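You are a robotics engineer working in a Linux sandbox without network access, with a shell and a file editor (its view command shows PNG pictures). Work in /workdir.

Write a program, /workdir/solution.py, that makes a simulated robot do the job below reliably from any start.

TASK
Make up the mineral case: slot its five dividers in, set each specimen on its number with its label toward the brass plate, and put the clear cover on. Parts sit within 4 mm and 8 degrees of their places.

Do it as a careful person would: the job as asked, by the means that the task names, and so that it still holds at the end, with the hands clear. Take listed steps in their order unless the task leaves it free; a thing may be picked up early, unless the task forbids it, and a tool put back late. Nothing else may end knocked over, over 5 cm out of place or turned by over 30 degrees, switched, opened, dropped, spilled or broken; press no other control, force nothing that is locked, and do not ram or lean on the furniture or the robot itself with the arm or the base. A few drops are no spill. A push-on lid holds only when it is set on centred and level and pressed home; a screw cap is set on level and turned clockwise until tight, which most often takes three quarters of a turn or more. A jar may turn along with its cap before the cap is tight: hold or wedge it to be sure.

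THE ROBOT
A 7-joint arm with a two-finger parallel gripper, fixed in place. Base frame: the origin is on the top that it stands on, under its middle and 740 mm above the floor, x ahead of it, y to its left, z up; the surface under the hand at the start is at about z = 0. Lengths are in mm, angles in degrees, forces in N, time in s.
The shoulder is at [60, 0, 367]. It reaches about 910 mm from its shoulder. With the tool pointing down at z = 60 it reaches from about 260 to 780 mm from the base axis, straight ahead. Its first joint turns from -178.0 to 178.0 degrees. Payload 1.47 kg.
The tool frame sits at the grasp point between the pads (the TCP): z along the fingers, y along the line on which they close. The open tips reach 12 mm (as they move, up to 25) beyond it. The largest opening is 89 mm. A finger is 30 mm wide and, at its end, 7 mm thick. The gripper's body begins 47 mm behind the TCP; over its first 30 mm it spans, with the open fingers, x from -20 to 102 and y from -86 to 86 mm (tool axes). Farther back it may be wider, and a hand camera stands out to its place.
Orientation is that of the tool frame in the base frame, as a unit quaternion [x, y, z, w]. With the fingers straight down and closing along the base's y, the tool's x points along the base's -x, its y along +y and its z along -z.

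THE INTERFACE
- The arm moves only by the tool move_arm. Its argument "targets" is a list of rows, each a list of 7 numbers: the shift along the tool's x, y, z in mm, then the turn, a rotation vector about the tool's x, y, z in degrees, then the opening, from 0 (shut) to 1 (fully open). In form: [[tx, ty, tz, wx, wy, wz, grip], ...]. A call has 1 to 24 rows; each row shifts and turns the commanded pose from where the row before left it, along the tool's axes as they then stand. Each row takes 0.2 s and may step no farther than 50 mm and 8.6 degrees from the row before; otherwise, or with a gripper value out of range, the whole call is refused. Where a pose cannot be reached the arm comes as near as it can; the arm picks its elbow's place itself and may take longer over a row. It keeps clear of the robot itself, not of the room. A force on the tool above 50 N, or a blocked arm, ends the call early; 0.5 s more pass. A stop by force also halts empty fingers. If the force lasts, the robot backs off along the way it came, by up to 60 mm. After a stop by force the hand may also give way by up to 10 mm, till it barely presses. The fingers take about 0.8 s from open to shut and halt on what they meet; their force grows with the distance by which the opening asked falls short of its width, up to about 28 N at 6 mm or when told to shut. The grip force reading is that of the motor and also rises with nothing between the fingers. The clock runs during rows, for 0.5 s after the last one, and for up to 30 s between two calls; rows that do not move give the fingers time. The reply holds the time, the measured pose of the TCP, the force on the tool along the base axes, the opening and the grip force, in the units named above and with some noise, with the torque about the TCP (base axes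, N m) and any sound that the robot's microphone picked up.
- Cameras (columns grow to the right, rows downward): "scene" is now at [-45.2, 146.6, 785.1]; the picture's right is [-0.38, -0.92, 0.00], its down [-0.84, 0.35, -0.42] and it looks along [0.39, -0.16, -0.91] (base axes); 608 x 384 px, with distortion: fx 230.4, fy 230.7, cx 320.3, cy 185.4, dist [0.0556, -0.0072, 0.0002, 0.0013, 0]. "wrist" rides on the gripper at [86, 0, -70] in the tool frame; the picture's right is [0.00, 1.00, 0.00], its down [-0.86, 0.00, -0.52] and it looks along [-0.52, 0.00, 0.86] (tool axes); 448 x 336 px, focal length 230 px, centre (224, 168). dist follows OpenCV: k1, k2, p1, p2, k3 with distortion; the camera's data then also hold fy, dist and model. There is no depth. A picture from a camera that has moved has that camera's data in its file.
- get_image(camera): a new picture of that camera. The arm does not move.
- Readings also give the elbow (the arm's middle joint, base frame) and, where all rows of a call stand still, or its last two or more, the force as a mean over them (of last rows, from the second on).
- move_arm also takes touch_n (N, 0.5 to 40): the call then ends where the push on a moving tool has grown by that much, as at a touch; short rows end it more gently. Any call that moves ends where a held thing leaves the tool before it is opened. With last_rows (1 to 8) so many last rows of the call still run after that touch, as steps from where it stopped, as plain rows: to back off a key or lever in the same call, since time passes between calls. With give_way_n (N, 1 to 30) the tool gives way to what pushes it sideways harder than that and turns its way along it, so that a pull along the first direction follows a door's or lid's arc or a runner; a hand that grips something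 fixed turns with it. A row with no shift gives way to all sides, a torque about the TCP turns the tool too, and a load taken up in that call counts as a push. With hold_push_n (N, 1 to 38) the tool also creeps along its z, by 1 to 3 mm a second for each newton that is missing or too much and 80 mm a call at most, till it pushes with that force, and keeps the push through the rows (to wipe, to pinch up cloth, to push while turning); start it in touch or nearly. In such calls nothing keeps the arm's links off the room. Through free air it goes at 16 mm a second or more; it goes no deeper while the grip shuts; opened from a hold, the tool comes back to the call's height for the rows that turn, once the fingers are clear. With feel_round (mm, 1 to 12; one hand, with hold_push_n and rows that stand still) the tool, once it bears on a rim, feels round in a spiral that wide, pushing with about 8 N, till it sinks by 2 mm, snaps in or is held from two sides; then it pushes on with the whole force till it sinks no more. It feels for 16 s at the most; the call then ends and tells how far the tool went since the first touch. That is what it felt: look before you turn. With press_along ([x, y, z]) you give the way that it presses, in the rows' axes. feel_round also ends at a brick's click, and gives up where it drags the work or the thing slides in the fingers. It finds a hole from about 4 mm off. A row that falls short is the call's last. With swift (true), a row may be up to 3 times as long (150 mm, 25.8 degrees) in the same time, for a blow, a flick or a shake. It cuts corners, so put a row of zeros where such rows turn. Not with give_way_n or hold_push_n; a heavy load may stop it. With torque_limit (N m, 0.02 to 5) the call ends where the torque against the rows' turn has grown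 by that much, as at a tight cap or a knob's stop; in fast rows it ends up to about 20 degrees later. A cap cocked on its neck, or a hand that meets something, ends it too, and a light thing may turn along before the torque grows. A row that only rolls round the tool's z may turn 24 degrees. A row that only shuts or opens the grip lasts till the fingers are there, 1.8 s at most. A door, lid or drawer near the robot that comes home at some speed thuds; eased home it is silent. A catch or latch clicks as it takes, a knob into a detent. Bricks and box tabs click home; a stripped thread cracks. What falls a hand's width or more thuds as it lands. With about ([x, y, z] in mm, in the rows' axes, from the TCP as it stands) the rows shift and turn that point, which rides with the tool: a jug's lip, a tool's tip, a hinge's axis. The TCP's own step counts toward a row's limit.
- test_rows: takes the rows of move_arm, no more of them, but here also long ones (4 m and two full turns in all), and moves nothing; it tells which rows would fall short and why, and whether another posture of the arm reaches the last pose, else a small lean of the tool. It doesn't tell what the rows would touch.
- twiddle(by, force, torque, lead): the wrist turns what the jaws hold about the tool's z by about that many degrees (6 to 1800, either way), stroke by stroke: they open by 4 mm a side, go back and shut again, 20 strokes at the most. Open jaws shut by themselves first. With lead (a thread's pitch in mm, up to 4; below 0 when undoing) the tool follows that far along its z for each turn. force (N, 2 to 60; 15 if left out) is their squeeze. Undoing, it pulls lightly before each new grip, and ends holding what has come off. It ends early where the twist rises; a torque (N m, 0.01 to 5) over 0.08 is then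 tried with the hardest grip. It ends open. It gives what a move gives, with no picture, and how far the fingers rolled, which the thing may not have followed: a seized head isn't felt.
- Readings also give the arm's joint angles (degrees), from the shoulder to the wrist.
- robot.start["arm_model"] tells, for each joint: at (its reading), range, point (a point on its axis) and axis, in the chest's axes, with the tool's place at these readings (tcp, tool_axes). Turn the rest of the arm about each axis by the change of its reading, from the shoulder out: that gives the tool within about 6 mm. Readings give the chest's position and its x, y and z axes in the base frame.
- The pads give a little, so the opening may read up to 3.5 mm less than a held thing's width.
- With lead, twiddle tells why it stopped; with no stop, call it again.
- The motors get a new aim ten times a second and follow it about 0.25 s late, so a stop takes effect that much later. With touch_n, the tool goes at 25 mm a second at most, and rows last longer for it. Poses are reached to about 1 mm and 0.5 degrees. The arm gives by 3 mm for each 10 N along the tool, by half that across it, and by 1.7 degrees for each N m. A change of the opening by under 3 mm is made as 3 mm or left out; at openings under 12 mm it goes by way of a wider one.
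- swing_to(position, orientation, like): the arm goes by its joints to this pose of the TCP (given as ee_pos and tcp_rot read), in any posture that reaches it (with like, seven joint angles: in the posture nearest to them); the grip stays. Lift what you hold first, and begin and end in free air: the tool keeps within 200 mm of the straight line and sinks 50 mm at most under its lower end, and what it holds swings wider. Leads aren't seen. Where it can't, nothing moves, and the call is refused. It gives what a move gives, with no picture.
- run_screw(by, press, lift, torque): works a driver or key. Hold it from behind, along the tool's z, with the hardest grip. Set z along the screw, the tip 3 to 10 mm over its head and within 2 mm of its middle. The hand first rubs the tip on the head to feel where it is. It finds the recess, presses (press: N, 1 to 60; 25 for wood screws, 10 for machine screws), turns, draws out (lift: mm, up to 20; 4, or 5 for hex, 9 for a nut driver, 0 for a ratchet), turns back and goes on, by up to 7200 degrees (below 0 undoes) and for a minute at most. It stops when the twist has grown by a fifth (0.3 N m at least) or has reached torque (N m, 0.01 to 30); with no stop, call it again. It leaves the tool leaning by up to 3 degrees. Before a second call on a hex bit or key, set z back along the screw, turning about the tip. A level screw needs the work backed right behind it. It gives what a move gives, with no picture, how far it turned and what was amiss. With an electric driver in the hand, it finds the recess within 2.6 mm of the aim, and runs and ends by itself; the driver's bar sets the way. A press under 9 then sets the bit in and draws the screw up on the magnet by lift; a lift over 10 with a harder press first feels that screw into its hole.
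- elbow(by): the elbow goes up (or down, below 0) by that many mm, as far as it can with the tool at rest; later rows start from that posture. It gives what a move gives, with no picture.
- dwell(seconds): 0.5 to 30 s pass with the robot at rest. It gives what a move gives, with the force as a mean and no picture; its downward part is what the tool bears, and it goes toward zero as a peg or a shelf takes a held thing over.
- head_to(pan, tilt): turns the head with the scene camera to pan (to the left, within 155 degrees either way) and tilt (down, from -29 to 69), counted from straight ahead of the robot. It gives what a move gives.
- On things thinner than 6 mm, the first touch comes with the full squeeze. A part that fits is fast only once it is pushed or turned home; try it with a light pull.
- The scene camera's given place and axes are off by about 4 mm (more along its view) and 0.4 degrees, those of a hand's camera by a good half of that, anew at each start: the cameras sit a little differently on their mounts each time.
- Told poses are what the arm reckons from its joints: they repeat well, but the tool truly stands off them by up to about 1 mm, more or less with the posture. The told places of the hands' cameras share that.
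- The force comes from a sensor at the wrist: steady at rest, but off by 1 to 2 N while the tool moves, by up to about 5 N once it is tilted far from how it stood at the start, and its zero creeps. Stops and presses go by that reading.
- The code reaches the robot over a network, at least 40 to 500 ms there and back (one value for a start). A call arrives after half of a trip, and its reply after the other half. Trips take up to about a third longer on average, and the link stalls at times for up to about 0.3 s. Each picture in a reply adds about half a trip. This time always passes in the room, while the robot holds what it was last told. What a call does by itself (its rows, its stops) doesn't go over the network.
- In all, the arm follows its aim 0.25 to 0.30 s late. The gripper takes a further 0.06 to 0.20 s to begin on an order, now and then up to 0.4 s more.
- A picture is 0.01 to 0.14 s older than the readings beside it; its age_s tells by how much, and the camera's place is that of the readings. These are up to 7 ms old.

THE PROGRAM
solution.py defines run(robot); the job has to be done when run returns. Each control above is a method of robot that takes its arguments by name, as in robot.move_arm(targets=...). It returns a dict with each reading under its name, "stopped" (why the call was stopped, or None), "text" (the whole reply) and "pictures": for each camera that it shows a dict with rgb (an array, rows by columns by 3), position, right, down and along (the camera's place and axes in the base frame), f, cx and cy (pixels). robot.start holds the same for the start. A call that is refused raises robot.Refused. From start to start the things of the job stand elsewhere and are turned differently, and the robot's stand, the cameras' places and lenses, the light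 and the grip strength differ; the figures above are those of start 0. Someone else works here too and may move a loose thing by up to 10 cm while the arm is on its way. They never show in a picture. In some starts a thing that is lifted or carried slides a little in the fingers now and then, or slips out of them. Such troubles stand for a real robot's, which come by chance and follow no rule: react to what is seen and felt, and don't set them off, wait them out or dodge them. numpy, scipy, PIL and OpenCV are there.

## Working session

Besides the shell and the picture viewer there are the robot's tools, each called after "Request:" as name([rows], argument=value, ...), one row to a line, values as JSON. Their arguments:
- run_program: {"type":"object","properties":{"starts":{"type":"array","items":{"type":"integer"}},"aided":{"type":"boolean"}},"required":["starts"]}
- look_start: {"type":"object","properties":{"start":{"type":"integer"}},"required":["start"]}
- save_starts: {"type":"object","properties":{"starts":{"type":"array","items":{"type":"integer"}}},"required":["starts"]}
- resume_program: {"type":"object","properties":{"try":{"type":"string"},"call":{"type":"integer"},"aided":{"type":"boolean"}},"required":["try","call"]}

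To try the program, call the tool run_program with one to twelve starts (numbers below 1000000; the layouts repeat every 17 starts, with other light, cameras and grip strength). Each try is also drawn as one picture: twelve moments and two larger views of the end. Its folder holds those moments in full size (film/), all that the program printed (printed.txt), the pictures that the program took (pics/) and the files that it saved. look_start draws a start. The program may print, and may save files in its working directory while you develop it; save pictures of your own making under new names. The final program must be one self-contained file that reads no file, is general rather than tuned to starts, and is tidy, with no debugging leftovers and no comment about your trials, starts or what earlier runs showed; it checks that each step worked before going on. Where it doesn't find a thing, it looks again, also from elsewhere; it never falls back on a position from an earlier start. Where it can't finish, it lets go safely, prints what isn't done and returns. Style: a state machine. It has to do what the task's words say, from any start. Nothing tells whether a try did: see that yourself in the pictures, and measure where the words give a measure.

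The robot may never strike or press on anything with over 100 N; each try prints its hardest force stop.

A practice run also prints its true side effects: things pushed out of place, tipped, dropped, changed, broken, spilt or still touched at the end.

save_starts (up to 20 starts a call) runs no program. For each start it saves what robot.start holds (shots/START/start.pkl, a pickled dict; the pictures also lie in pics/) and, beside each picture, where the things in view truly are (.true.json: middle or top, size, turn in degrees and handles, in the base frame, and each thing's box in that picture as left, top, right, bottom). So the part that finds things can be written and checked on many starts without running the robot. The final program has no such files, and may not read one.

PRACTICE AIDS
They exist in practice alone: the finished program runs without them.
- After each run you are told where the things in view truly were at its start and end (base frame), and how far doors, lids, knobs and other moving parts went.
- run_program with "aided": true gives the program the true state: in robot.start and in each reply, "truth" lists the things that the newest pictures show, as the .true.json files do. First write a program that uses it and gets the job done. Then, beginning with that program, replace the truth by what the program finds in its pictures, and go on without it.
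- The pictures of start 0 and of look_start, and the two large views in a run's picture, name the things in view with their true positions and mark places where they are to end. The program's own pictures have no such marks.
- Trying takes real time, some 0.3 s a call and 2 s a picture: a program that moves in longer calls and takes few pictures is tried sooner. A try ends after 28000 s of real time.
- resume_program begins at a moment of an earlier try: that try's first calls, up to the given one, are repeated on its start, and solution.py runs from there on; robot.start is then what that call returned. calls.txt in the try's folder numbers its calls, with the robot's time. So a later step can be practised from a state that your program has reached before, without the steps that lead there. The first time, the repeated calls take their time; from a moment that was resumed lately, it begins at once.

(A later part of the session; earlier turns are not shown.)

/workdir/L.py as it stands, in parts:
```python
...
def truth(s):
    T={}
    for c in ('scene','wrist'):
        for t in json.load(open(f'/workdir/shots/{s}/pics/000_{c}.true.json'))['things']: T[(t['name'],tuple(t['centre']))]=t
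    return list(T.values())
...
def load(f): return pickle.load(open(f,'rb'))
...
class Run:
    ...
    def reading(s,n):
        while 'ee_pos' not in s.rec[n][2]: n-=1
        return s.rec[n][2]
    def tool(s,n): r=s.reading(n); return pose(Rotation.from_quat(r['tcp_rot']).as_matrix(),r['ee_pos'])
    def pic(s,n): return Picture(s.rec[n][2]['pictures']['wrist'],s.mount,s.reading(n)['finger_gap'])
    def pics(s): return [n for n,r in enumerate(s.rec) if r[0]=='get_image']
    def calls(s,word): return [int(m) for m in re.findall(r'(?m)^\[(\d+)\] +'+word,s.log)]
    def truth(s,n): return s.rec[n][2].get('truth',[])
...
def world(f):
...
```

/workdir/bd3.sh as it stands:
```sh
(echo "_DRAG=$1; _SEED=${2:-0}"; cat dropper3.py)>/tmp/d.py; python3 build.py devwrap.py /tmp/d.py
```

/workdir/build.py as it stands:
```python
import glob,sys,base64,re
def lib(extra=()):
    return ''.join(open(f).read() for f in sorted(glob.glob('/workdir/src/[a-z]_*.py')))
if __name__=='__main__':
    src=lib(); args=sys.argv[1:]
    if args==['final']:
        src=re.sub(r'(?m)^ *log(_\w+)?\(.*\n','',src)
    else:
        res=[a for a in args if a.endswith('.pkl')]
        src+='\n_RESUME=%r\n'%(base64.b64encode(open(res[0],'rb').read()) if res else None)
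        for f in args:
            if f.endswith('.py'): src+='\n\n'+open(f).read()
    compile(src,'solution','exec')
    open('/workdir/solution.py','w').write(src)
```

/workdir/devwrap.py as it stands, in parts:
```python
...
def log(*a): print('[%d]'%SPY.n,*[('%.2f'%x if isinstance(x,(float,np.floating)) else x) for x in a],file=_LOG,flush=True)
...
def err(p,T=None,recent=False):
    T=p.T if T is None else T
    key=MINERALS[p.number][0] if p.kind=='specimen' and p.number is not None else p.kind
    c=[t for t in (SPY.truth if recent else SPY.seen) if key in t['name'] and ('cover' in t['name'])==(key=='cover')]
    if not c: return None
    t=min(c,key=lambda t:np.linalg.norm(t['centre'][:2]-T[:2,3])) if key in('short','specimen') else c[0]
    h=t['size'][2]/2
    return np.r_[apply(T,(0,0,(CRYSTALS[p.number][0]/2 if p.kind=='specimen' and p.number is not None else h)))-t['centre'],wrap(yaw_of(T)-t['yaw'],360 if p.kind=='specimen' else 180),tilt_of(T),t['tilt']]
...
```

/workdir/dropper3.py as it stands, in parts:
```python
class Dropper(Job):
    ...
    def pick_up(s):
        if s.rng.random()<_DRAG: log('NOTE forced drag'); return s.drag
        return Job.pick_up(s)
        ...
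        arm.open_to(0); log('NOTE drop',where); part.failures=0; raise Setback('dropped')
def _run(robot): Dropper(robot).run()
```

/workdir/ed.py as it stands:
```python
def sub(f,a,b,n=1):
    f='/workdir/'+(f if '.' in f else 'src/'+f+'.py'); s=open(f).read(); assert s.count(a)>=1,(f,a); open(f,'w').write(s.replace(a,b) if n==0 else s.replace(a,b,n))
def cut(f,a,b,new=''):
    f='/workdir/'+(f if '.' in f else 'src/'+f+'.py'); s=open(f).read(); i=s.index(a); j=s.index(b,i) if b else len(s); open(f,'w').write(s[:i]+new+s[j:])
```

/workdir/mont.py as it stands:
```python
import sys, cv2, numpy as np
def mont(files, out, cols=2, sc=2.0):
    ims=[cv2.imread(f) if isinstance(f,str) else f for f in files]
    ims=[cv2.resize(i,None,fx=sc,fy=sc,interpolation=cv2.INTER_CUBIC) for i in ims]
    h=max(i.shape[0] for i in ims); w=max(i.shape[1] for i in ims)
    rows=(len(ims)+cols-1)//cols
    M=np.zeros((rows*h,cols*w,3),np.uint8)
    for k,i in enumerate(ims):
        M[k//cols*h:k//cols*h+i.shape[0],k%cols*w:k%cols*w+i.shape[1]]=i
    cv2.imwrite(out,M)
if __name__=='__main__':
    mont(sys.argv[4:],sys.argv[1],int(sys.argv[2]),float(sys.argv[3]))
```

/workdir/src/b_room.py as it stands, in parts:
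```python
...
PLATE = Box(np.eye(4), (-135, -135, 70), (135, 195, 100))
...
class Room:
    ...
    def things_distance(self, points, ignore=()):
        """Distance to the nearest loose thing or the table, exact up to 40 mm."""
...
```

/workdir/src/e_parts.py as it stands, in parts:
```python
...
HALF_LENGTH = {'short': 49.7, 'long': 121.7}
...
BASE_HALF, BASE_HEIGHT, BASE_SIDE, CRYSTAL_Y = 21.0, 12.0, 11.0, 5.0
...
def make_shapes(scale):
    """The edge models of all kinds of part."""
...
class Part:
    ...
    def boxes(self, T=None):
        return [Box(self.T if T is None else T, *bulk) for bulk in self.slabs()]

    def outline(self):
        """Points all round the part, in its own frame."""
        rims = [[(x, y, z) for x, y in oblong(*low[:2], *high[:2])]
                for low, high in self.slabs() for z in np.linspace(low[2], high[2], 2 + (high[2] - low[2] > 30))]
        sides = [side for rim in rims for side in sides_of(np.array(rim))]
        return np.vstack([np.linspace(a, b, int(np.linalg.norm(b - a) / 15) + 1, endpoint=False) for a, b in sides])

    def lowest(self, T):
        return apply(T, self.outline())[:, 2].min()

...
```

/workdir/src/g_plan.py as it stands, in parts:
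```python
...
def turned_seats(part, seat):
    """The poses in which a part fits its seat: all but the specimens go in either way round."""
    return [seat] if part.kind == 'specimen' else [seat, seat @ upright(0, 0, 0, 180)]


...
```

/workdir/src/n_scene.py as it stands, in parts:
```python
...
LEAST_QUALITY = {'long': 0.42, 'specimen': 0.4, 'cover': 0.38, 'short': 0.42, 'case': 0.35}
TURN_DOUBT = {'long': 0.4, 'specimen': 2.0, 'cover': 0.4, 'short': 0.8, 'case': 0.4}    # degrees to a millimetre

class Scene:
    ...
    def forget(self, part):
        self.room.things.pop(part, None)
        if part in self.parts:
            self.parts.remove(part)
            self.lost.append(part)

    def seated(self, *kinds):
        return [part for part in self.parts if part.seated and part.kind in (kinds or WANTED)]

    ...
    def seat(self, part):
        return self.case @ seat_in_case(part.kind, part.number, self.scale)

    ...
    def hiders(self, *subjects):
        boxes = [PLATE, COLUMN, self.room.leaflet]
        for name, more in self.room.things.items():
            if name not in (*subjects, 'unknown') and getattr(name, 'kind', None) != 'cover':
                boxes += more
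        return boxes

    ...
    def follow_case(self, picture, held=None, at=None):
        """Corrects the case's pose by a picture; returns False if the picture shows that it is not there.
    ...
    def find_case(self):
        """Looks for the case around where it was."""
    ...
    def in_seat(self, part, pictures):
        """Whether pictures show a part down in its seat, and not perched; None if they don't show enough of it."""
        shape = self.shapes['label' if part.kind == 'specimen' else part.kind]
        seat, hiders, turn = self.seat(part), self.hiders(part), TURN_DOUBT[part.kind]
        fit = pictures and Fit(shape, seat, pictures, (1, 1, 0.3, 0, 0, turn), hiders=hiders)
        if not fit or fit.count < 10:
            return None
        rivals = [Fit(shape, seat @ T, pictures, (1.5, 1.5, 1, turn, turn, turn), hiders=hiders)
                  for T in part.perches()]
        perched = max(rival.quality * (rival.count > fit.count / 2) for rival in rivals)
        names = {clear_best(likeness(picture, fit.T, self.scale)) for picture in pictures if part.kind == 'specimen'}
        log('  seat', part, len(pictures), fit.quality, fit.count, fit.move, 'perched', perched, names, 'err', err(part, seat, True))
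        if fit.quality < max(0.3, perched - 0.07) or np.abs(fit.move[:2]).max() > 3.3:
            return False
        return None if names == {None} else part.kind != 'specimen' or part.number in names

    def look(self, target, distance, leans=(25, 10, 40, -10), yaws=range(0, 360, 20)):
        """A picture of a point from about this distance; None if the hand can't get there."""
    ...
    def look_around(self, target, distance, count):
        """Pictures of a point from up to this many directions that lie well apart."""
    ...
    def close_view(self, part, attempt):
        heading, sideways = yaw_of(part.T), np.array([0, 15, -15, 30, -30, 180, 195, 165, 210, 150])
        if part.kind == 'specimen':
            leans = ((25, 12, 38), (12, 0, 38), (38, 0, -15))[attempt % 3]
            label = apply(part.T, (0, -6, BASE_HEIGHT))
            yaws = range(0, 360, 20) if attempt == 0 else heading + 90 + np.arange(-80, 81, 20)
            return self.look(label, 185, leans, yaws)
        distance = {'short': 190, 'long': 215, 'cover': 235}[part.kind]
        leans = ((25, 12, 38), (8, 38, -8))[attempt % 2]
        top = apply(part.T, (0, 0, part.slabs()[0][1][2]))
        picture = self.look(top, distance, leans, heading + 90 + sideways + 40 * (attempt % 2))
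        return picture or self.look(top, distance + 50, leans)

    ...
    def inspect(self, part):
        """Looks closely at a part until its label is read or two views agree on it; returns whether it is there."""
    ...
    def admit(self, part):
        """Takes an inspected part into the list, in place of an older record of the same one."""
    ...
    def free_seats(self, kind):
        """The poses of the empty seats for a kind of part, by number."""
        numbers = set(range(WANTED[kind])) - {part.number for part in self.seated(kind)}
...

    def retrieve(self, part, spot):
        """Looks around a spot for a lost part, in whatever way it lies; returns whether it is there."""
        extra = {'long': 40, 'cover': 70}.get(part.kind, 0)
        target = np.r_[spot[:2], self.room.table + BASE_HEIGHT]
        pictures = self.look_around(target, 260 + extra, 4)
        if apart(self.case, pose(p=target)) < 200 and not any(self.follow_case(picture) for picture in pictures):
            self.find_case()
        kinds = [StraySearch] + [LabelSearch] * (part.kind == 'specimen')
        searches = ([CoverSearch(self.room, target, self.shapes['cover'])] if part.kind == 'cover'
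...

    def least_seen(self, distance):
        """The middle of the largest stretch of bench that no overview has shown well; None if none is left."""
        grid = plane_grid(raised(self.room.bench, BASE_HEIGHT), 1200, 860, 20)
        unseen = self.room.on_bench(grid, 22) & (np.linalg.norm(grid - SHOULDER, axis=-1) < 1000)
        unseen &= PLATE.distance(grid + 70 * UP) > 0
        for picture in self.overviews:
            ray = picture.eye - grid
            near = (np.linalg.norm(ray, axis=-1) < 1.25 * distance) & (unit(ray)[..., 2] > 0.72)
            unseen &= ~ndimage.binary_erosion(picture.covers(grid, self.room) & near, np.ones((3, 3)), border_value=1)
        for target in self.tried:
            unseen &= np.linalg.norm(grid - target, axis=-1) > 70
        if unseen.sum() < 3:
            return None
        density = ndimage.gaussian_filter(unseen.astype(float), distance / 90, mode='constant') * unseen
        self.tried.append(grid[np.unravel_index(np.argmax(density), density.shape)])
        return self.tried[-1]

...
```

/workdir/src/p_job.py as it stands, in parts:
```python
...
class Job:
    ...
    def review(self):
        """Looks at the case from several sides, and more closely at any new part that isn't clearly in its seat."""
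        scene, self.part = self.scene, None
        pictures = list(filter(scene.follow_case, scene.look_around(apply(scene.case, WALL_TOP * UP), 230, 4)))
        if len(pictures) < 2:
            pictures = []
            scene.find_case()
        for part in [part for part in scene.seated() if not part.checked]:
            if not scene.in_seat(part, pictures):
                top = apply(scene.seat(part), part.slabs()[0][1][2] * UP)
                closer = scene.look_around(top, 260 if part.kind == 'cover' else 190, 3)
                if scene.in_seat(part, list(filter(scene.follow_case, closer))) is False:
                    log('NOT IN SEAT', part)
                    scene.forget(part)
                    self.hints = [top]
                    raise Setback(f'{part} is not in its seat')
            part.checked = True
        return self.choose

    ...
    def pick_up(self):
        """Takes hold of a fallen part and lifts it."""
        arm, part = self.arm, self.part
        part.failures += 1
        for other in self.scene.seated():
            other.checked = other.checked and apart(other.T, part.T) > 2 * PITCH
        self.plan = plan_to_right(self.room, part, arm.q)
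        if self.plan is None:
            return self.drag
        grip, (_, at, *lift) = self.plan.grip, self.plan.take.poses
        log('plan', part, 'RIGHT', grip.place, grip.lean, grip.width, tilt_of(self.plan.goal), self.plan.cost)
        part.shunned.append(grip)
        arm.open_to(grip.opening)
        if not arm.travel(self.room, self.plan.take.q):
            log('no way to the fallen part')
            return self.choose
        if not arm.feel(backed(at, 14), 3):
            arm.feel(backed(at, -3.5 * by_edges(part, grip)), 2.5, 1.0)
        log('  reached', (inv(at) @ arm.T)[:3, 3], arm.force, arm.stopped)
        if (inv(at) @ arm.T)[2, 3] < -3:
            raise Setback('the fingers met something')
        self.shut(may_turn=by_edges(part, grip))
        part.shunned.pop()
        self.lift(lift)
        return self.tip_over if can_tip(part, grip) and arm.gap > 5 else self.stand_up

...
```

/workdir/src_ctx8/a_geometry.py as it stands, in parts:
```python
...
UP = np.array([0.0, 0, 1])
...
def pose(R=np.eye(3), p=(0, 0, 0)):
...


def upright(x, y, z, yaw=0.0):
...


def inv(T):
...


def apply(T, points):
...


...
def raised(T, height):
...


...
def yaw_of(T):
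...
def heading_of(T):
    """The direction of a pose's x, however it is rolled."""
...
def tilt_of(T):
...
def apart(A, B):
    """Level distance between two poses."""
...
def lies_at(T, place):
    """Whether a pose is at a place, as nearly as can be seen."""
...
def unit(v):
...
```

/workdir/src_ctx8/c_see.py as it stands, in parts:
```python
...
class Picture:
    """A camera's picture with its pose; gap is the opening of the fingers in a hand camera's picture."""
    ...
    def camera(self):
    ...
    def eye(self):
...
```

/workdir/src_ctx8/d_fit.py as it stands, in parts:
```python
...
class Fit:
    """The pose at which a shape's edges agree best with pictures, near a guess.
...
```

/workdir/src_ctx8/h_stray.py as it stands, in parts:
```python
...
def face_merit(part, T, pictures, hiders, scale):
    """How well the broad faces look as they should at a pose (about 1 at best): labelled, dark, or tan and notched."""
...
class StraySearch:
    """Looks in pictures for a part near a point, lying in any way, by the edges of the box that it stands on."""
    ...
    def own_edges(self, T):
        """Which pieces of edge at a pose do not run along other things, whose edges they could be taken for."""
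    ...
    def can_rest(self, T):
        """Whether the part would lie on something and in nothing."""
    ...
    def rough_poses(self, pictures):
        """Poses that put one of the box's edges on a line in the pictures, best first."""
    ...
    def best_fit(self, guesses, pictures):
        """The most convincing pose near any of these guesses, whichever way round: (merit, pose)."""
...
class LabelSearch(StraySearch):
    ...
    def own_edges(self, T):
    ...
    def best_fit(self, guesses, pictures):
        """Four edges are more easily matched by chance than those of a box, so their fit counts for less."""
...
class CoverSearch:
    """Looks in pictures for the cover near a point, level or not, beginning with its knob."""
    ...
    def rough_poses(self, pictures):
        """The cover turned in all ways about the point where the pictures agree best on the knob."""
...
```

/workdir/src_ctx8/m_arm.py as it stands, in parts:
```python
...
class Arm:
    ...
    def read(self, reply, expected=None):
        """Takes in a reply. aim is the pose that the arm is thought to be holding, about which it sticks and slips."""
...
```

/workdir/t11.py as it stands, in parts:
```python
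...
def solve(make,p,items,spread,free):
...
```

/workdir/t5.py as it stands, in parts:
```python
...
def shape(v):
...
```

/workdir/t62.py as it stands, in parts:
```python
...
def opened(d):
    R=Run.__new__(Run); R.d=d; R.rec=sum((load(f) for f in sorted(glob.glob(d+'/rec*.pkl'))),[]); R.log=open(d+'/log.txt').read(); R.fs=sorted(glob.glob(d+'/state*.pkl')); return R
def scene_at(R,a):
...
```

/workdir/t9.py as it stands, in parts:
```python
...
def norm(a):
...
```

```bash
cd /workdir && cat > e_.py <<'E'
from ed import *
sub('n_scene',"max(0.3, perched - 0.07)","max(0.47, perched - 0.07)")
cut('n_scene',"    def retrieve(","    def least_seen(",'''    def find_stray(self, part, target, pictures):
        """The pose of a part near a point, in whatever way it lies, or None. A likely one is looked at again."""
        kinds = [StraySearch] + [LabelSearch] * (part.kind == 'specimen')
        searches = ([CoverSearch(self.room, target, self.shapes['cover'])] if part.kind == 'cover'
                    else [kind(self.room, part, target, self.hiders(), self.scale) for kind in kinds])
        seats = list(self.free_seats(part.kind).values())
        finds = [(*search.best_fit(search.rough_poses(pictures)[:36] + seats, pictures), search)
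                 for search in searches if pictures]
        merit, T, search = max(finds, key=lambda find: find[0], default=(0, None, None))
        if merit > 0.65:
            closer = self.look_around(apply(T, search.middle), CLOSE_UP[part.kind], 3)
            merit, T = search.best_fit([T], pictures + closer)
        log('NOTE stray', part, merit, T is not None and (T[:3, 3], round(tilt_of(T)), err(part, T, True)))
        return T if merit > 0.8 else None

    def retrieve(self, part, spot):
        """Looks around a spot for a lost part, which may be seated, standing or fallen; returns whether it is there."""
        target = np.r_[spot[:2], self.room.table + BASE_HEIGHT]
        pictures = self.look_around(target, CLOSE_UP[part.kind] + 70, 4)
        near_case = apart(self.case, pose(p=target)) < 200
        if near_case and not any(self.follow_case(picture) for picture in pictures):
            self.find_case()
        numbers = list(self.free_seats(part.kind)) if part.kind == 'short' else [part.number]
        for part.number in numbers if near_case and part.kind != 'cover' else ():
            if self.in_seat(part, pictures):
                return self.admit_seated(part)
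        T = self.find_stray(part, target, pictures)
        if T is None:
            return False
        for part.number in numbers:
            if any(lies_at(T, way) for way in turned_seats(part, self.seat(part))):
                return self.admit_seated(part)
        part.T = upright(*part.boxes(T)[0].T[:2, 3], self.room.table, heading_of(T))
        nothing_to_lean_on = self.room.things_distance(apply(part.T, part.outline()) + 5 * UP, ('unknown',)).min() > 4.5
        on_edge = part.kind in HALF_LENGTH and (T[2, 2] < -0.9 or (T[2, 2] > 0.85 and nothing_to_lean_on))
        part.seated, part.fallen = False, not ((on_edge or lies_at(T, part.T)) and self.inspect(part))
        if part.fallen:
            part.number, part.T = numbers[0], raised(T, max(0, self.room.table - part.lowest(T)))
        self.admit(part)
        return True

    def admit_seated(self, part):
        """Takes a lost part back as seated; one that had been put there before needs no further check."""
        part.T, part.checked, part.seated, part.fallen = self.seat(part), part.seated, True, False
        log('NOTE in its seat', part)
        self.admit(part)
        return True

''')
sub('n_scene',"TURN_DOUBT = {","CLOSE_UP = {'long': 220, 'specimen': 190, 'cover': 245, 'short': 190}      # from how far each is looked at closely\nTURN_DOUBT = {")
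sub('n_scene',"        distance = {'short': 190, 'long': 215, 'cover': 235}[part.kind]\n","")
sub('n_scene',"""        heading, sideways = yaw_of(part.T), np.array([0, 15, -15, 30, -30, 180, 195, 165, 210, 150])
""","""        heading, sideways = yaw_of(part.T), np.array([0, 15, -15, 30, -30, 180, 195, 165, 210, 150])
        distance = CLOSE_UP[part.kind]
""")
sub('n_scene',"return self.look(label, 185, leans, yaws)","return self.look(label, distance, leans, yaws)")
sub('n_scene',"{'long': 220, 'specimen': 190, 'cover': 245, 'short': 190}","{'long': 220, 'specimen': 185, 'cover': 240, 'short': 190}")
sub('p_job',"scene.look_around(top, 260 if part.kind == 'cover' else 190, 3)","scene.look_around(top, CLOSE_UP[part.kind], 3)")
sub('p_job',"""        for other in self.scene.seated():
""","""        for other in self.scene.seated(part.kind):
""")
E
python3 e_.py; cat r51.sh; cat t51.py; cat collect.py
```

```text
(python3 t51.py 0 $@ > /tmp/o0 & python3 t51.py 1 $@ > /tmp/o1; wait); sort -n /tmp/o0 /tmp/o1 | sed 's/  */ /g'
from E import *
EV=load('events.pkl'); sel=list(map(int,sys.argv[2:]))
for i,D in enumerate(EV):
    if i%2!=int(sys.argv[1]) or sel and i not in sel: continue
    S,p,P=setup(D); far=P[:4]; t=D['truth']
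    A=0;b=0
    for x in far:
        d=x.camera[:3,:3]@unit(np.array([0,-.1,1])); M=np.eye(3)-np.outer(d,d); A=A+M; b=b+M@x.eye
    target=np.linalg.solve(A,b); out=[]
    for C in (LabelSearch,):
        X=C(S.room,p,target,S.hiders(),S.scale); t0=time.time()
        H=X.rough_poses(far)[:36]+list(S.free_seats('specimen').values())
        F=[X.best_fit([T],far) for T in H]
        off=lambda T:99 if T is None else np.linalg.norm(apply(T,(0,0,CRYSTALS[p.number][0]/2))-t['centre'])+abs(tilt_of(T)-t['tilt'])/3
        good=[(m,k) for k,(m,T) in enumerate(F) if off(T)<8]; bad=[m for m,T in F if off(T)>=8]
        m,T=max(F,key=lambda f:f[0]); m2,T2=X.best_fit([T],P) if T is not None else (0,None)
        out+=['rank',min([k for _,k in good],default=None),'good %.2f bad %.2f'%(max(good,default=(0,))[0],max(bad,default=0)),'then %.2f off %.1f |'%(m2,off(T2))]
    print(i,t['tilt'],round(np.linalg.norm(target-t['centre'])),*out,flush=True)
import pickle, time
def run(robot):
    arm=Arm(robot); pics=[]; known={}
    def learn(tr):
        for t in tr:
            key=t['name']
            if key=='short divider':
                key=next((k for k,v in known.items() if v['name']==key and np.linalg.norm(np.subtract(v['centre'],t['centre']))<10),key+str(len(known)))
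            known[key]=t
    learn(robot.start['truth'])
    P=robot.start['pictures']
    sc,B=find_bench([Picture(P['scene']),Picture(P['wrist'],gap=89)])
    B[2,3]=known['mineral case']['foot_top_z'][0]
    room=Room(B)
    def shot(tag):
        g=robot.get_image(camera='wrist'); learn(g['truth']); pics.append(dict(tag=tag,pic=g['pictures']['wrist'],gap=arm.gap,T=arm.T,q=arm.q,truth=g['truth']))
    def view(tag,target,d,**kw):
        t=time.time(); V=viewpoints(room,np.array(target,float),d,arm.gap,near=arm.q,**kw); t=time.time()-t
        for c,q in V[:4]:
            try: arm.travel(room,q)
            except Setback as e: log(tag,e,q); continue
            shot(tag); log(tag,len(V),'%.1f %.1fs'%(c,t),q); return True
        log(tag,'NONE',len(V))
    arm.line(raised(arm.T,max(0,320-arm.T[2,3])))
    for u in (-340,0,340):
        view('survey',apply(B,(u,-10,0)),470,leans=(31,20,42,10))
    for k,t in known.items():
        if 'leaflet' not in k:
            s=np.array(t['size'])/2; room.things[k]=Box(upright(*t['centre'],t['yaw']),-s,s)
    rng=np.random.default_rng(int(abs(arm.T[0,3]*1000)))
    c=known['mineral case']
    for y in (0,90,180,270):
        view('case',np.array(c['centre']),215,leans=(25,10) if y%180==0 else (5,20),yaws=c['yaw']+y+np.array([0,-20,20]))
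    for k,t in list(known.items()):
        if 'leaflet' in k or k=='mineral case': continue
        c=np.array(t['centre']); big='cover' in k or 'long' in k
        view(k,c,260 if big else 185,leans=(31,15,45,0))
        if 'short' in k and rng.random()<.5: continue
        view(k,c,210 if big else 150,leans=(0,15,-15),yaws=t['yaw']+rng.permutation(4)[:3]*90)
        if 'specimen' in k and c[0]>330 and rng.random()<.5:
            for y in (0,90): view('side '+k,c,165,leans=(-42,-32),yaws=t['yaw']+y+np.array([0,180]))
    if 'case cover' not in known:
        for d,l in ((330,(31,20)),(270,(10,0))): view('coverguess',apply(B,(370,130,50)),d,leans=l)
    pickle.dump(dict(pics=pics,known=known,B=B,start=P),open('pics.pkl','wb'))
```

```bash
cd /workdir && cat > t63.py <<'E'
from t62 import *
EV=[]
for d in sorted(glob.glob('runs/0[34]*')+glob.glob('runs/02[789]*')):
    if not glob.glob(d+'/log.txt') or not glob.glob(d+'/state*') or not re.search('NOTE stray a (short|long)',open(d+'/log.txt').read()): continue
    R=opened(d)
    for m in re.finditer(r'(?m)^\[(\d+)\] STATE retrieve.*\n(?:.*\n)*?\[(\d+)\] (?:NOTE stray|NOTE in its seat) (.*)',R.log):
        a,b=int(m[1]),int(m[2]); w=m[3].split()
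        if w[0]!='a' or not [f for f in R.fs if int(f[-8:-4])<=a]: continue
        kind=w[1]; S=scene_at(R,a); ns=[n for n in R.pics() if a<n<=b]
        tr={tuple(np.round(t['centre'])):t for n in ns for t in R.truth(n) if kind in t['name']}.values()
        if not tr: continue
        st=re.findall(r'(?m)^\[(\d+)\] STATE (?:approach|pick_up)',R.log[:m.start()])
        mid=lambda p:p.boxes()[0].T[:3,3]
        pics=[R.pic(n) for n in ns]; A=0;B=0
        for x in pics[:4]:
            v=x.camera[:3,:3]@unit(np.array([0,-.1,1])); M=np.eye(3)-np.outer(v,v); A=A+M; B=B+M@x.eye
        target=np.linalg.solve(A,B); target[2]=S.room.table+12
        c=[p for p in S.parts if p.kind==kind and not p.seated]
        if not c or not st: continue
        shut=[n for n in R.calls('closed') if n<=a]; at=R.tool(shut[-1])[:3,3] if shut and shut[-1]>int(st[-1]) else target
        p=min(c,key=lambda p:np.linalg.norm(mid(p)-at)-1000*p.fallen); idx=S.parts.index(p)
        free=[t for t in tr if all(np.linalg.norm(mid(o)-t['centre'])>5 for o in S.parts if o is not p and o.kind==kind)]
        if not free: continue
        t=min(free,key=lambda t:np.linalg.norm(t['centre']-target))
        EV.append(dict(d=d,a=a,f=[f for f in R.fs if int(f[-8:-4])<=a][-1],idx=idx,truth=t,target=target,pics=[(P.data,R.mount,R.reading(n)['finger_gap']) for P,n in zip(pics,ns)]))
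pickle.dump(EV,open('divev.pkl','wb')); print(len(EV))
E
python3 t63.py; cat > t64.py <<'E'
from L import *
import multiprocessing as mp
EV=load('divev.pkl')
def own_new(self,T,lim):
    places, ways = apply(T, self.shape.middle), unit(self.shape.half) @ T[:3, :3].T
    near=np.zeros(len(places),bool)
    for box in self.solids+[PLATE]:
        along=np.abs(ways@box.T[:3,:3])>0.99; off=np.abs(apply(inv(box.T),places))-box.half
        near|=along.any(1)&(np.linalg.norm(np.where(along,np.maximum(off,0),off),axis=1)<lim)
    return ~near
def setup(D):
    S,q=world(D['f']); S.lost=[]; p=S.parts[D['idx']]; S.forget(p); S.shapes=make_shapes(S.scale)
    return S,p,[Picture(*x) for x in D['pics']]
def one(i):
    D=EV[i]; S,p,P=setup(D); t=D['truth']; X=StraySearch(S.room,p,D['target'],S.hiders(),S.scale); far=P[:4]
    H=X.rough_poses(far)[:36]+list(S.free_seats(p.kind).values()); out=[]
    spread=(4, 2, 2, *np.minimum(200 / (X.high - X.low)[[1, 0, 0]], 8))
    for k,G in enumerate(H):
        row=[]
        for pics in (far,P):
            fit = Fit(X.shape, G, pics, spread, G @ pose(p=(X.low + X.high) / 2), X.hiders)
            if not(fit.count > 8 * len(pics) and X.can_rest(fit.T)): break
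            G=fit.T; face=max(face_merit(p,T,pics,X.hiders,S.scale) for T in G@X.ways_round)
            off=np.linalg.norm(apply(G,X.middle)-t['centre']); dt=abs(abs(tilt_of(G)-90)-abs(t['tilt']-90))
            row.append(dict(k=k,T=G,off=off,dt=dt,face=face,agree=fit.agree,pieces=fit.pieces,own=[X.own_edges(G)]+[own_new(X,G,l) for l in (4,7,10)]))
            if fit.quality+.5*face<.6: break
        if row: out.append(row)
    return out
if __name__=='__main__':
    cv2.setNumThreads(1)
    with mp.Pool(2) as pool: pickle.dump(pool.map(one,range(len(EV)),1),open('divres.pkl','wb'))
E
OMP_NUM_THREADS=1 OPENBLAS_NUM_THREADS=1 timeout 560 python3 t64.py
```

```text
103
```

```bash
cd /workdir && cat > t65.py <<'E'
from L import *
EV=load('divev.pkl'); RES=load('divres.pkl')
def merit(r,v,w=.4): return (r['agree']*np.where(r['own'][v],1,w)[r['pieces']]).mean()+.5*r['face']
for v in range(4):
    G=[];B=[];W=[]
    for i,(D,rows) in enumerate(zip(EV,RES)):
        good=[r for r in rows if r[0]['off']<5]; bad=[r for r in rows if r[0]['off']>(40 if 'short' in D['truth']['name'] else 100)]
        f=lambda rs:(lambda r:(merit(r[0],v),merit(r[-1],v)*(len(r)>1)))(max(rs,key=lambda r:merit(r[0],v))) if rs else (0,0)
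        G.append(f(good)); B.append(f(bad))
        best=max(rows,key=lambda r:merit(r[0],v),default=None)
        if best is None or best[-1]['off']>5 or best[-1]['dt']>12 or merit(best[-1],v)<.85: W.append((i,D['d'][5:],D['a'],round(D['truth']['tilt']),best and (round(best[-1]['off']),round(best[-1]['dt']),'%.2f'%merit(best[-1],v)),'%.2f'%G[-1][1]))
    G=np.array(G);B=np.array(B); print(v,'good',np.sort(G[:,1])[:22],'\n  bad',np.sort(B[:,1])[::-1][:22])
    if v in (0,2):
        for w in W: print('    ',w)
E
python3 t65.py
```

```text
0 good [0.   0.   0.   0.   0.55 0.58 0.59 0.6  0.61 0.65 0.68 0.69 0.77 0.77 0.82 0.91 0.92 0.95 0.95 1.01 1.02 1.03] 
  bad [1.27 1.26 1.23 1.18 1.17 1.16 1.02 1.01 0.99 0.97 0.92 0.9  0.88 0.88 0.87 0.87 0.83 0.82 0.82 0.81 0.81 0.79]
     (3, '032_start137', 196, 111, (8, 21, '1.17'), '0.00')
     (29, '040_start3', 113, 0, (3, 17, '1.10'), '1.10')
     (31, '040_start3', 201, 90, (0, 0, '0.82'), '0.82')
     (33, '040_start3', 296, 0, (2, 17, '1.10'), '1.10')
     (40, '040_start3', 558, 0, (185, 25, '0.64'), '0.60')
     (41, '040_start3', 791, 0, (1, 0, '0.68'), '0.68')
     (70, '040_start5', 1066, 0, (3, 18, '0.95'), '0.95')
     (71, '040_start5', 1096, 0, (3, 18, '0.91'), '0.91')
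     (92, '040_start8', 699, 0, (74, 70, '0.73'), '0.69')
     (93, '040_start8', 922, 0, (155, 88, '0.97'), '0.00')
     (94, '040_start8', 945, 0, (154, 88, '1.01'), '0.58')
     (95, '040_start8', 968, 0, (154, 88, '0.99'), '0.61')
     (96, '040_start8', 991, 0, (151, 89, '1.02'), '0.65')
     (97, '040_start8', 1014, 0, (114, 88, '1.16'), '0.77')
     (98, '040_start8', 1032, 0, (124, 88, '1.23'), '0.77')
     (99, '040_start8', 1060, 0, (128, 86, '1.17'), '0.55')
     (100, '040_start8', 1083, 0, (82, 89, '1.18'), '0.59')
     (101, '040_start8', 1120, 0, (600, 89, '1.26'), '0.00')
     (102, '040_start8', 1145, 0, (568, 89, '1.27'), '0.00')
1 good [0.   0.   0.   0.   0.86 0.91 0.94 0.95 0.95 1.01 1.04 1.05 1.05 1.06 1.06 1.07 1.07 1.09 1.1  1.1  1.1  1.11] 
  bad [1.27 1.26 1.24 1.24 1.24 1.23 1.22 1.21 1.2  1.18 1.17 1.17 1.16 1.16 1.13 1.12 1.04 0.96 0.92 0.88 0.87 0.86]
2 good [0.   0.   0.   0.   0.83 0.91 0.91 0.93 0.95 1.   1.01 1.01 1.03 1.03 1.04 1.06 1.06 1.07 1.09 1.09 1.1  1.1 ] 
  bad [1.27 1.26 1.24 1.18 1.17 1.16 1.16 1.11 1.11 1.09 1.08 1.08 1.06 1.04 1.04 1.04 1.02 0.96 0.92 0.9  0.88 0.87]
     (3, '032_start137', 196, 111, (8, 21, '1.17'), '0.00')
     (18, '032_start138', 312, 20, (66, 68, '1.04'), '1.11')
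     (29, '040_start3', 113, 0, (3, 17, '1.10'), '1.10')
     (33, '040_start3', 296, 0, (2, 17, '1.10'), '1.10')
     (70, '040_start5', 1066, 0, (3, 18, '0.95'), '0.95')
     (71, '040_start5', 1096, 0, (3, 18, '0.91'), '0.91')
     (90, '040_start8', 624, 89, (121, 2, '1.04'), '1.03')
     (92, '040_start8', 699, 0, (119, 89, '1.08'), '1.10')
     (93, '040_start8', 922, 0, (113, 88, '1.08'), '0.00')
     (94, '040_start8', 945, 0, (154, 88, '1.16'), '0.91')
     (95, '040_start8', 968, 0, (154, 88, '1.11'), '1.00')
     (96, '040_start8', 991, 0, (125, 88, '1.06'), '1.04')
     (97, '040_start8', 1014, 0, (114, 88, '1.16'), '1.11')
     (98, '040_start8', 1032, 0, (124, 88, '1.24'), '1.09')
     (99, '040_start8', 1060, 0, (128, 86, '1.17'), '0.83')
     (100, '040_start8', 1083, 0, (82, 89, '1.18'), '0.93')
     (101, '040_start8', 1120, 0, (600, 89, '1.26'), '0.00')
     (102, '040_start8', 1145, 0, (568, 89, '1.27'), '0.00')
3 good [0.   0.   0.   0.   0.83 0.91 0.91 0.93 0.95 1.   1.01 1.01 1.03 1.03 1.04 1.06 1.06 1.07 1.09 1.09 1.1  1.1 ] 
  bad [1.27 1.26 1.23 1.18 1.17 1.16 1.16 1.11 1.09 1.09 1.09 1.08 1.06 1.04 1.   0.95 0.92 0.9  0.88 0.87 0.85 0.84]
```

```bash
cd /workdir && sed -i 's/if s.rng.random()<_DRAG:/if tilt_of(s.part.T)>40 and s.rng.random()<_DRAG:/' dropper3.py && sed -i "s/^def _run(robot): Dropper(robot).run()/def _run(robot):\n    import builtins; global print\n    print=lambda *a,**k: None if 'dropped' in str(a[0]) else builtins.print(*a,**k)\n    Dropper(robot).run()/" dropper3.py && bash bd3.sh 0.1 1 && cat > rv2.py <<'E'
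import sys,glob,re
for d in sorted(sum((glob.glob('runs/%s*'%a) for a in sys.argv[1:]),[])):
    print('\n==',d,end='')
    for l in open(d+'/log.txt'):
        m=re.match(r'\[(\d+)\] +(.*)',l)
        if not m: 
            if 'Error' in l or 'File' in l: print(l)
            continue
        n,t=m.groups(); num=[float(x) for x in re.findall(r'-?\d+\.?\d*',t.replace('float64',''))]
        if t.startswith('NOTE drop'): print('\n',n,t[5:],end=':')
        elif t.startswith('NOTE stray'):
            if 'specimen' in t: num=num[1:]
            e=max(map(abs,num[5:8]),default=0)
            print(' [%s %s %.2f t%d%s]'%(n,t.split()[3],num[0],num[4] if len(num)>4 else -1,(' ERR%d/t%d'%(e,num[-1]) if e>3 or len(num)>10 and abs(num[-1]-num[-2])>8 else '')),end='')
        elif 'RIGHT' in t:
            num=[float(x) for x in re.findall(r'-?\d+\.?\d*',t.split('RIGHT')[1].replace('float64',''))]; print(' grip(%d,l%d,w%.0f,r%.0f)'%(num[0],num[2],num[3],num[4]),end='')
        elif t.startswith('NOTE tipped'): print(' tip%.0f'%num[0],end='')
        elif t.startswith('NOTE dragged'): print(' drag',end='')
        elif t.startswith('NOTE in its'): print(' INSEAT',end='')
        elif t.startswith('SETBACK') and 'dropped' not in t: print(' !%s %s!'%(n,'left tool' if 'left the' in t else t[8:].split('[')[0][:30].strip()),end='')
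        elif re.match('no way|NOT IN|NO PLAN|DONE|found again|NOTE forced',t): print(' <%s %s>'%(n,t.replace('NOTE ','')[:24]),end='')
E
```

```text
(no output)
```

Request:
run_program(starts=[2,4,7,9,12,13], aided=true)

```text
start 2: the program ran to its end; ended at 2823 s after 2002 calls; force stops 0; side effects: none; picture: runs/041_start2/film.png
truly, at the start (base frame, mm): mineral case middle [210.0, 355.0, 8.0], turned -86.0 degrees; short divider middle [390.0, 343.0, 8.0], turned 1.0 degrees; short divider middle [400.0, 399.0, 8.0], turned 8.0 degrees; short divider middle [403.0, 291.0, 8.0], turned -1.0 degrees; short divider middle [410.0, 202.0, 8.0], turned -4.0 degrees; long divider middle [309.0, 343.0, 8.0], turned -91.0 degrees; talc specimen middle [374.0, 143.0, 17.0], turned -90.0 degrees; gypsum specimen middle [503.0, 551.0, 17.0], turned -12.0 degrees; calcite specimen middle [253.0, -93.0, 16.0], turned 178.0 degrees; fluorite specimen middle [251.0, 544.0, 16.0], turned -149.0 degrees; apatite specimen middle [85.0, 740.0, 17.0], turned -131.0 degrees; feldspar specimen middle [171.0, 118.0, 17.0], turned -77.0 degrees; quartz specimen middle [233.0, 638.0, 18.0], turned -7.0 degrees; topaz specimen middle [325.0, 666.0, 18.0], turned -56.0 degrees; corundum specimen middle [187.0, 783.0, 17.0], turned -84.0 degrees; diamond specimen middle [407.0, 484.0, 16.0], turned -169.0 degrees
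truly, at the end (base frame, mm): mineral case middle [210.0, 355.0, 8.0], turned -86.0 degrees; short divider middle [175.0, 354.0, 14.0], turned 94.0 degrees; short divider middle [41.0, 347.0, 8.0], turned 30.0 degrees; short divider middle [4.0, 434.0, 8.0], turned 30.0 degrees; short divider middle [221.0, 283.0, 14.0], turned 3.0 degrees; long divider middle [299.0, 343.0, 0.0], turned -90.0 degrees; talc specimen middle [374.0, 143.0, 17.0], turned -90.0 degrees; gypsum specimen middle [503.0, 551.0, 17.0], turned -12.0 degrees; calcite specimen middle [253.0, -93.0, 16.0], turned 178.0 degrees; fluorite specimen middle [251.0, 544.0, 16.0], turned -149.0 degrees; apatite specimen middle [85.0, 740.0, 17.0], turned -131.0 degrees; feldspar specimen middle [171.0, 118.0, 17.0], turned -77.0 degrees; quartz specimen middle [233.0, 638.0, 18.0], turned -7.0 degrees; topaz specimen middle [325.0, 666.0, 18.0], turned -56.0 degrees; corundum specimen middle [187.0, 783.0, 17.0], turned -84.0 degrees; diamond specimen middle [407.0, 484.0, 16.0], turned -169.0 degrees
Setback with a short divider: there is no way to take hold of it
Setback with a short divider: there is no way to take hold of it
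Setback with a short divider: there is no way to take hold of it
Setback with a short divider: there is no way to take hold of it
Not done: short dividers (3 not in place), long divider (1 not in place), specimens (10 not in place), cover (1 not in place)

start 4: the program ran to its end; ended at 1792 s after 1168 calls; force stops 0; side effects: none; picture: runs/041_start4/film.png
truly, at the start (base frame, mm): mineral case middle [274.0, -149.0, 1.0], turned 176.0 degrees; short divider middle [466.0, -301.0, 1.0], turned -96.0 degrees; short divider middle [321.0, -372.0, 1.0], turned -95.0 degrees; short divider middle [288.0, -371.0, 1.0], turned -82.0 degrees; short divider middle [228.0, -371.0, 1.0], turned -82.0 degrees; long divider middle [307.0, -289.0, 1.0], turned -172.0 degrees; talc specimen middle [44.0, -184.0, 10.0], turned 30.0 degrees; gypsum specimen middle [455.0, -52.0, 10.0], turned 120.0 degrees; calcite specimen middle [-28.0, -260.0, 9.0], turned 58.0 degrees; fluorite specimen middle [633.0, -391.0, 9.0], turned -78.0 degrees; apatite specimen middle [513.0, 24.0, 10.0], turned -169.0 degrees; feldspar specimen middle [-187.0, -204.0, 10.0], turned 165.0 degrees; quartz specimen middle [713.0, -445.0, 11.0], turned 5.0 degrees; topaz specimen middle [530.0, -182.0, 11.0], turned -56.0 degrees; corundum specimen middle [547.0, -351.0, 10.0], turned -28.0 degrees; diamond specimen middle [737.0, -230.0, 9.0], turned -95.0 degrees
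truly, at the end (base frame, mm): mineral case middle [274.0, -149.0, 1.0], turned 177.0 degrees; short divider middle [297.0, -157.0, 7.0], turned 87.0 degrees; short divider middle [201.0, -151.0, 7.0], turned -93.0 degrees; short divider middle [249.0, -154.0, 7.0], turned -93.0 degrees; short divider middle [345.0, -159.0, 7.0], turned 87.0 degrees; long divider middle [273.0, -155.0, 7.0], turned -3.0 degrees; talc specimen middle [44.0, -184.0, 10.0], turned 30.0 degrees; gypsum specimen middle [455.0, -52.0, 10.0], turned 120.0 degrees; calcite specimen middle [-28.0, -260.0, 9.0], turned 58.0 degrees; fluorite specimen middle [633.0, -391.0, 9.0], turned -78.0 degrees; apatite specimen middle [513.0, 24.0, 10.0], turned -169.0 degrees; feldspar specimen middle [-187.0, -204.0, 10.0], turned 165.0 degrees; quartz specimen middle [713.0, -445.0, 11.0], turned 5.0 degrees; topaz specimen middle [530.0, -182.0, 11.0], turned -56.0 degrees; corundum specimen middle [547.0, -351.0, 10.0], turned -28.0 degrees; diamond specimen middle [737.0, -230.0, 9.0], turned -95.0 degrees
Setback with a short divider: the held thing left the tool; the commanded pose is now the measured one
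Setback with a short divider: the held thing left the tool; the commanded pose is now the measured one
Setback with a short divider: the held thing left the tool; the commanded pose is now the measured one

start 7: the program ran to its end; ended at 1144 s after 804 calls; force stops 0; side effects: none; picture: runs/041_start7/film.png
truly, at the start (base frame, mm): mineral case middle [312.0, 36.0, 5.0], turned -145.0 degrees; short divider middle [513.0, -32.0, 5.0], turned -31.0 degrees; short divider middle [471.0, -96.0, 5.0], turned -41.0 degrees; short divider middle [361.0, -197.0, 5.0], turned -55.0 degrees; short divider middle [377.0, -144.0, 5.0], turned -67.0 degrees; long divider middle [489.0, 42.0, 5.0], turned -133.0 degrees; gypsum specimen middle [579.0, 36.0, 14.0], turned -103.0 degrees; fluorite specimen middle [461.0, 268.0, 13.0], turned -140.0 degrees; apatite specimen middle [637.0, 117.0, 14.0], turned -175.0 degrees; feldspar specimen middle [174.0, -110.0, 14.0], turned -13.0 degrees; quartz specimen middle [483.0, 355.0, 15.0], turned -28.0 degrees; topaz specimen middle [578.0, 269.0, 15.0], turned -74.0 degrees; corundum specimen middle [768.0, -73.0, 14.0], turned -115.0 degrees; diamond specimen middle [736.0, 161.0, 13.0], turned -24.0 degrees; case cover middle [226.0, -321.0, 29.0], turned -140.0 degrees; mineral leaflet middle [577.0, -254.0, 119.0], turned -139.0 degrees
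truly, at the end (base frame, mm): mineral case middle [313.0, 36.0, 5.0], turned -145.0 degrees; short divider middle [297.0, 17.0, 11.0], turned -55.0 degrees; short divider middle [375.0, 72.0, 11.0], turned -54.0 degrees; short divider middle [258.0, -11.0, 11.0], turned -55.0 degrees; short divider middle [336.0, 45.0, 11.0], turned -54.0 degrees; long divider middle [317.0, 31.0, 11.0], turned -145.0 degrees; talc specimen middle [33.0, -204.0, 14.0], turned -163.0 degrees; gypsum specimen middle [579.0, 36.0, 14.0], turned -103.0 degrees; calcite specimen middle [-70.0, -189.0, 13.0], turned 168.0 degrees; fluorite specimen middle [461.0, 268.0, 13.0], turned -140.0 degrees; apatite specimen middle [637.0, 117.0, 14.0], turned -175.0 degrees; feldspar specimen middle [174.0, -110.0, 14.0], turned -13.0 degrees; quartz specimen middle [483.0, 355.0, 15.0], turned -28.0 degrees; topaz specimen middle [578.0, 269.0, 15.0], turned -74.0 degrees; corundum specimen middle [768.0, -73.0, 14.0], turned -115.0 degrees; diamond specimen middle [736.0, 161.0, 13.0], turned -24.0 degrees
Setback with a short divider: the held thing left the tool; the commanded pose is now the measured one

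start 9: the program ran to its end; ended at 1338 s after 800 calls; force stops 0; side effects: none; picture: runs/041_start9/film.png
truly, at the start (base frame, mm): mineral case middle [370.0, -215.0, 6.0], turned 167.0 degrees; short divider middle [460.0, -452.0, 5.0], turned -116.0 degrees; short divider middle [411.0, -426.0, 5.0], turned -83.0 degrees; short divider middle [342.0, -443.0, 5.0], turned -107.0 degrees; short divider middle [296.0, -413.0, 5.0], turned -105.0 degrees; long divider middle [362.0, -347.0, 5.0], turned 172.0 degrees; talc specimen middle [170.0, -189.0, 15.0], turned -151.0 degrees; gypsum specimen middle [643.0, -457.0, 15.0], turned -70.0 degrees; calcite specimen middle [0.0, -179.0, 13.0], turned -6.0 degrees; fluorite specimen middle [706.0, -181.0, 13.0], turned -6.0 degrees; apatite specimen middle [771.0, -321.0, 15.0], turned 175.0 degrees; feldspar specimen middle [83.0, -222.0, 15.0], turned -115.0 degrees; quartz specimen middle [618.0, -574.0, 16.0], turned -78.0 degrees; topaz specimen middle [611.0, -267.0, 15.0], turned 177.0 degrees; corundum specimen middle [573.0, -177.0, 14.0], turned -84.0 degrees; diamond specimen middle [610.0, -379.0, 13.0], turned -162.0 degrees
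truly, at the end (base frame, mm): mineral case middle [370.0, -215.0, 6.0], turned 167.0 degrees; short divider middle [439.0, -237.0, 11.0], turned -103.0 degrees; short divider middle [345.0, -215.0, 11.0], turned 77.0 degrees; short divider middle [392.0, -226.0, 11.0], turned 77.0 degrees; short divider middle [299.0, -204.0, 11.0], turned 77.0 degrees; long divider middle [369.0, -221.0, 11.0], turned 167.0 degrees; talc specimen middle [170.0, -189.0, 15.0], turned -151.0 degrees; gypsum specimen middle [643.0, -457.0, 15.0], turned -70.0 degrees; calcite specimen middle [0.0, -179.0, 13.0], turned -6.0 degrees; fluorite specimen middle [706.0, -181.0, 13.0], turned -6.0 degrees; apatite specimen middle [771.0, -321.0, 15.0], turned 175.0 degrees; feldspar specimen middle [83.0, -222.0, 15.0], turned -115.0 degrees; quartz specimen middle [618.0, -574.0, 16.0], turned -78.0 degrees; topaz specimen middle [611.0, -267.0, 15.0], turned 177.0 degrees; corundum specimen middle [573.0, -177.0, 14.0], turned -84.0 degrees; diamond specimen middle [610.0, -379.0, 13.0], turned -162.0 degrees
Setback with a short divider: stopped in row 6: the held thing left the tool; the commanded pose is now the measured one
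Setback with a long divider: it is gone

start 12: the program ran to its end; ended at 3440 s after 1748 calls; force stops 0; side effects: none; picture: runs/041_start12/film.png
truly, at the start (base frame, mm): mineral case middle [197.0, 220.0, 9.0], turned -82.0 degrees; short divider middle [389.0, 324.0, 8.0], turned 6.0 degrees; short divider middle [386.0, 283.0, 8.0], turned -3.0 degrees; short divider middle [401.0, 228.0, 8.0], turned 6.0 degrees; short divider middle [357.0, 112.0, 8.0], turned -12.0 degrees; long divider middle [302.0, 299.0, 8.0], turned -85.0 degrees; talc specimen middle [409.0, 56.0, 18.0], turned -49.0 degrees; gypsum specimen middle [139.0, 618.0, 18.0], turned 25.0 degrees; calcite specimen middle [324.0, 48.0, 16.0], turned 97.0 degrees; fluorite specimen middle [311.0, 693.0, 16.0], turned 60.0 degrees; apatite specimen middle [203.0, 428.0, 18.0], turned 46.0 degrees; feldspar specimen middle [182.0, -127.0, 18.0], turned -165.0 degrees; quartz specimen middle [41.0, 622.0, 19.0], turned -68.0 degrees; topaz specimen middle [402.0, 593.0, 18.0], turned -147.0 degrees; corundum specimen middle [370.0, 464.0, 17.0], turned -57.0 degrees; diamond specimen middle [288.0, 773.0, 16.0], turned 62.0 degrees
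truly, at the end (base frame, mm): mineral case middle [197.0, 219.0, 9.0], turned -82.0 degrees; short divider middle [212.0, 170.0, 20.0], turned 6.0 degrees; short divider middle [214.0, 148.0, 14.0], turned 8.0 degrees; short divider middle [208.0, 196.0, 14.0], turned 8.0 degrees; short divider middle [200.0, 243.0, 14.0], turned -172.0 degrees; long divider middle [302.0, 299.0, 8.0], turned -85.0 degrees; talc specimen middle [409.0, 56.0, 18.0], turned -49.0 degrees; gypsum specimen middle [139.0, 618.0, 18.0], turned 25.0 degrees; calcite specimen middle [324.0, 48.0, 16.0], turned 97.0 degrees; fluorite specimen middle [311.0, 693.0, 16.0], turned 60.0 degrees; apatite specimen middle [203.0, 428.0, 18.0], turned 46.0 degrees; feldspar specimen middle [182.0, -127.0, 18.0], turned -165.0 degrees; quartz specimen middle [41.0, 622.0, 19.0], turned -68.0 degrees; topaz specimen middle [402.0, 593.0, 18.0], turned -147.0 degrees; corundum specimen middle [370.0, 464.0, 17.0], turned -57.0 degrees; diamond specimen middle [288.0, 773.0, 16.0], turned 62.0 degrees
Not done: short dividers (1 not in place), long divider (1 not in place), specimens (10 not in place), cover (1 not in place)

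start 13: the program ran to its end; ended at 1461 s after 971 calls; force stops 0; side effects: none; picture: runs/041_start13/film.png
truly, at the start (base frame, mm): mineral case middle [297.0, -159.0, 3.0], turned -53.0 degrees; short divider middle [322.0, 57.0, 2.0], turned 19.0 degrees; short divider middle [439.0, 42.0, 2.0], turned 65.0 degrees; short divider middle [470.0, -53.0, 2.0], turned 44.0 degrees; short divider middle [538.0, -171.0, 2.0], turned 30.0 degrees; long divider middle [396.0, -100.0, 2.0], turned -59.0 degrees; talc specimen middle [366.0, -346.0, 12.0], turned 21.0 degrees; gypsum specimen middle [305.0, 344.0, 12.0], turned 165.0 degrees; calcite specimen middle [545.0, -450.0, 10.0], turned 51.0 degrees; fluorite specimen middle [212.0, 256.0, 10.0], turned -94.0 degrees; apatite specimen middle [164.0, -9.0, 12.0], turned -69.0 degrees; feldspar specimen middle [427.0, -438.0, 12.0], turned 47.0 degrees; quartz specimen middle [406.0, 102.0, 13.0], turned -144.0 degrees; topaz specimen middle [332.0, 203.0, 12.0], turned 95.0 degrees; corundum specimen middle [456.0, 187.0, 11.0], turned 156.0 degrees; diamond specimen middle [136.0, 331.0, 10.0], turned -14.0 degrees
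truly, at the end (base frame, mm): mineral case middle [297.0, -159.0, 3.0], turned -53.0 degrees; short divider middle [345.0, -213.0, 8.0], turned -143.0 degrees; short divider middle [287.0, -136.0, 8.0], turned -143.0 degrees; short divider middle [259.0, -98.0, 8.0], turned 37.0 degrees; short divider middle [317.0, -175.0, 8.0], turned 37.0 degrees; long divider middle [302.0, -156.0, 8.0], turned -53.0 degrees; talc specimen middle [366.0, -346.0, 12.0], turned 21.0 degrees; calcite specimen middle [545.0, -450.0, 10.0], turned 51.0 degrees; fluorite specimen middle [212.0, 256.0, 10.0], turned -94.0 degrees; apatite specimen middle [164.0, -9.0, 12.0], turned -69.0 degrees; feldspar specimen middle [427.0, -438.0, 12.0], turned 47.0 degrees; corundum specimen middle [456.0, 187.0, 11.0], turned 156.0 degrees; diamond specimen middle [136.0, 331.0, 10.0], turned -14.0 degrees; case cover middle [614.0, -316.0, 26.0], turned -59.0 degrees; mineral leaflet middle [650.0, -3.0, 116.0], turned -59.0 degrees
Setback with a short divider: the fingers have not shut on it
Setback with a long divider: it is gone
```

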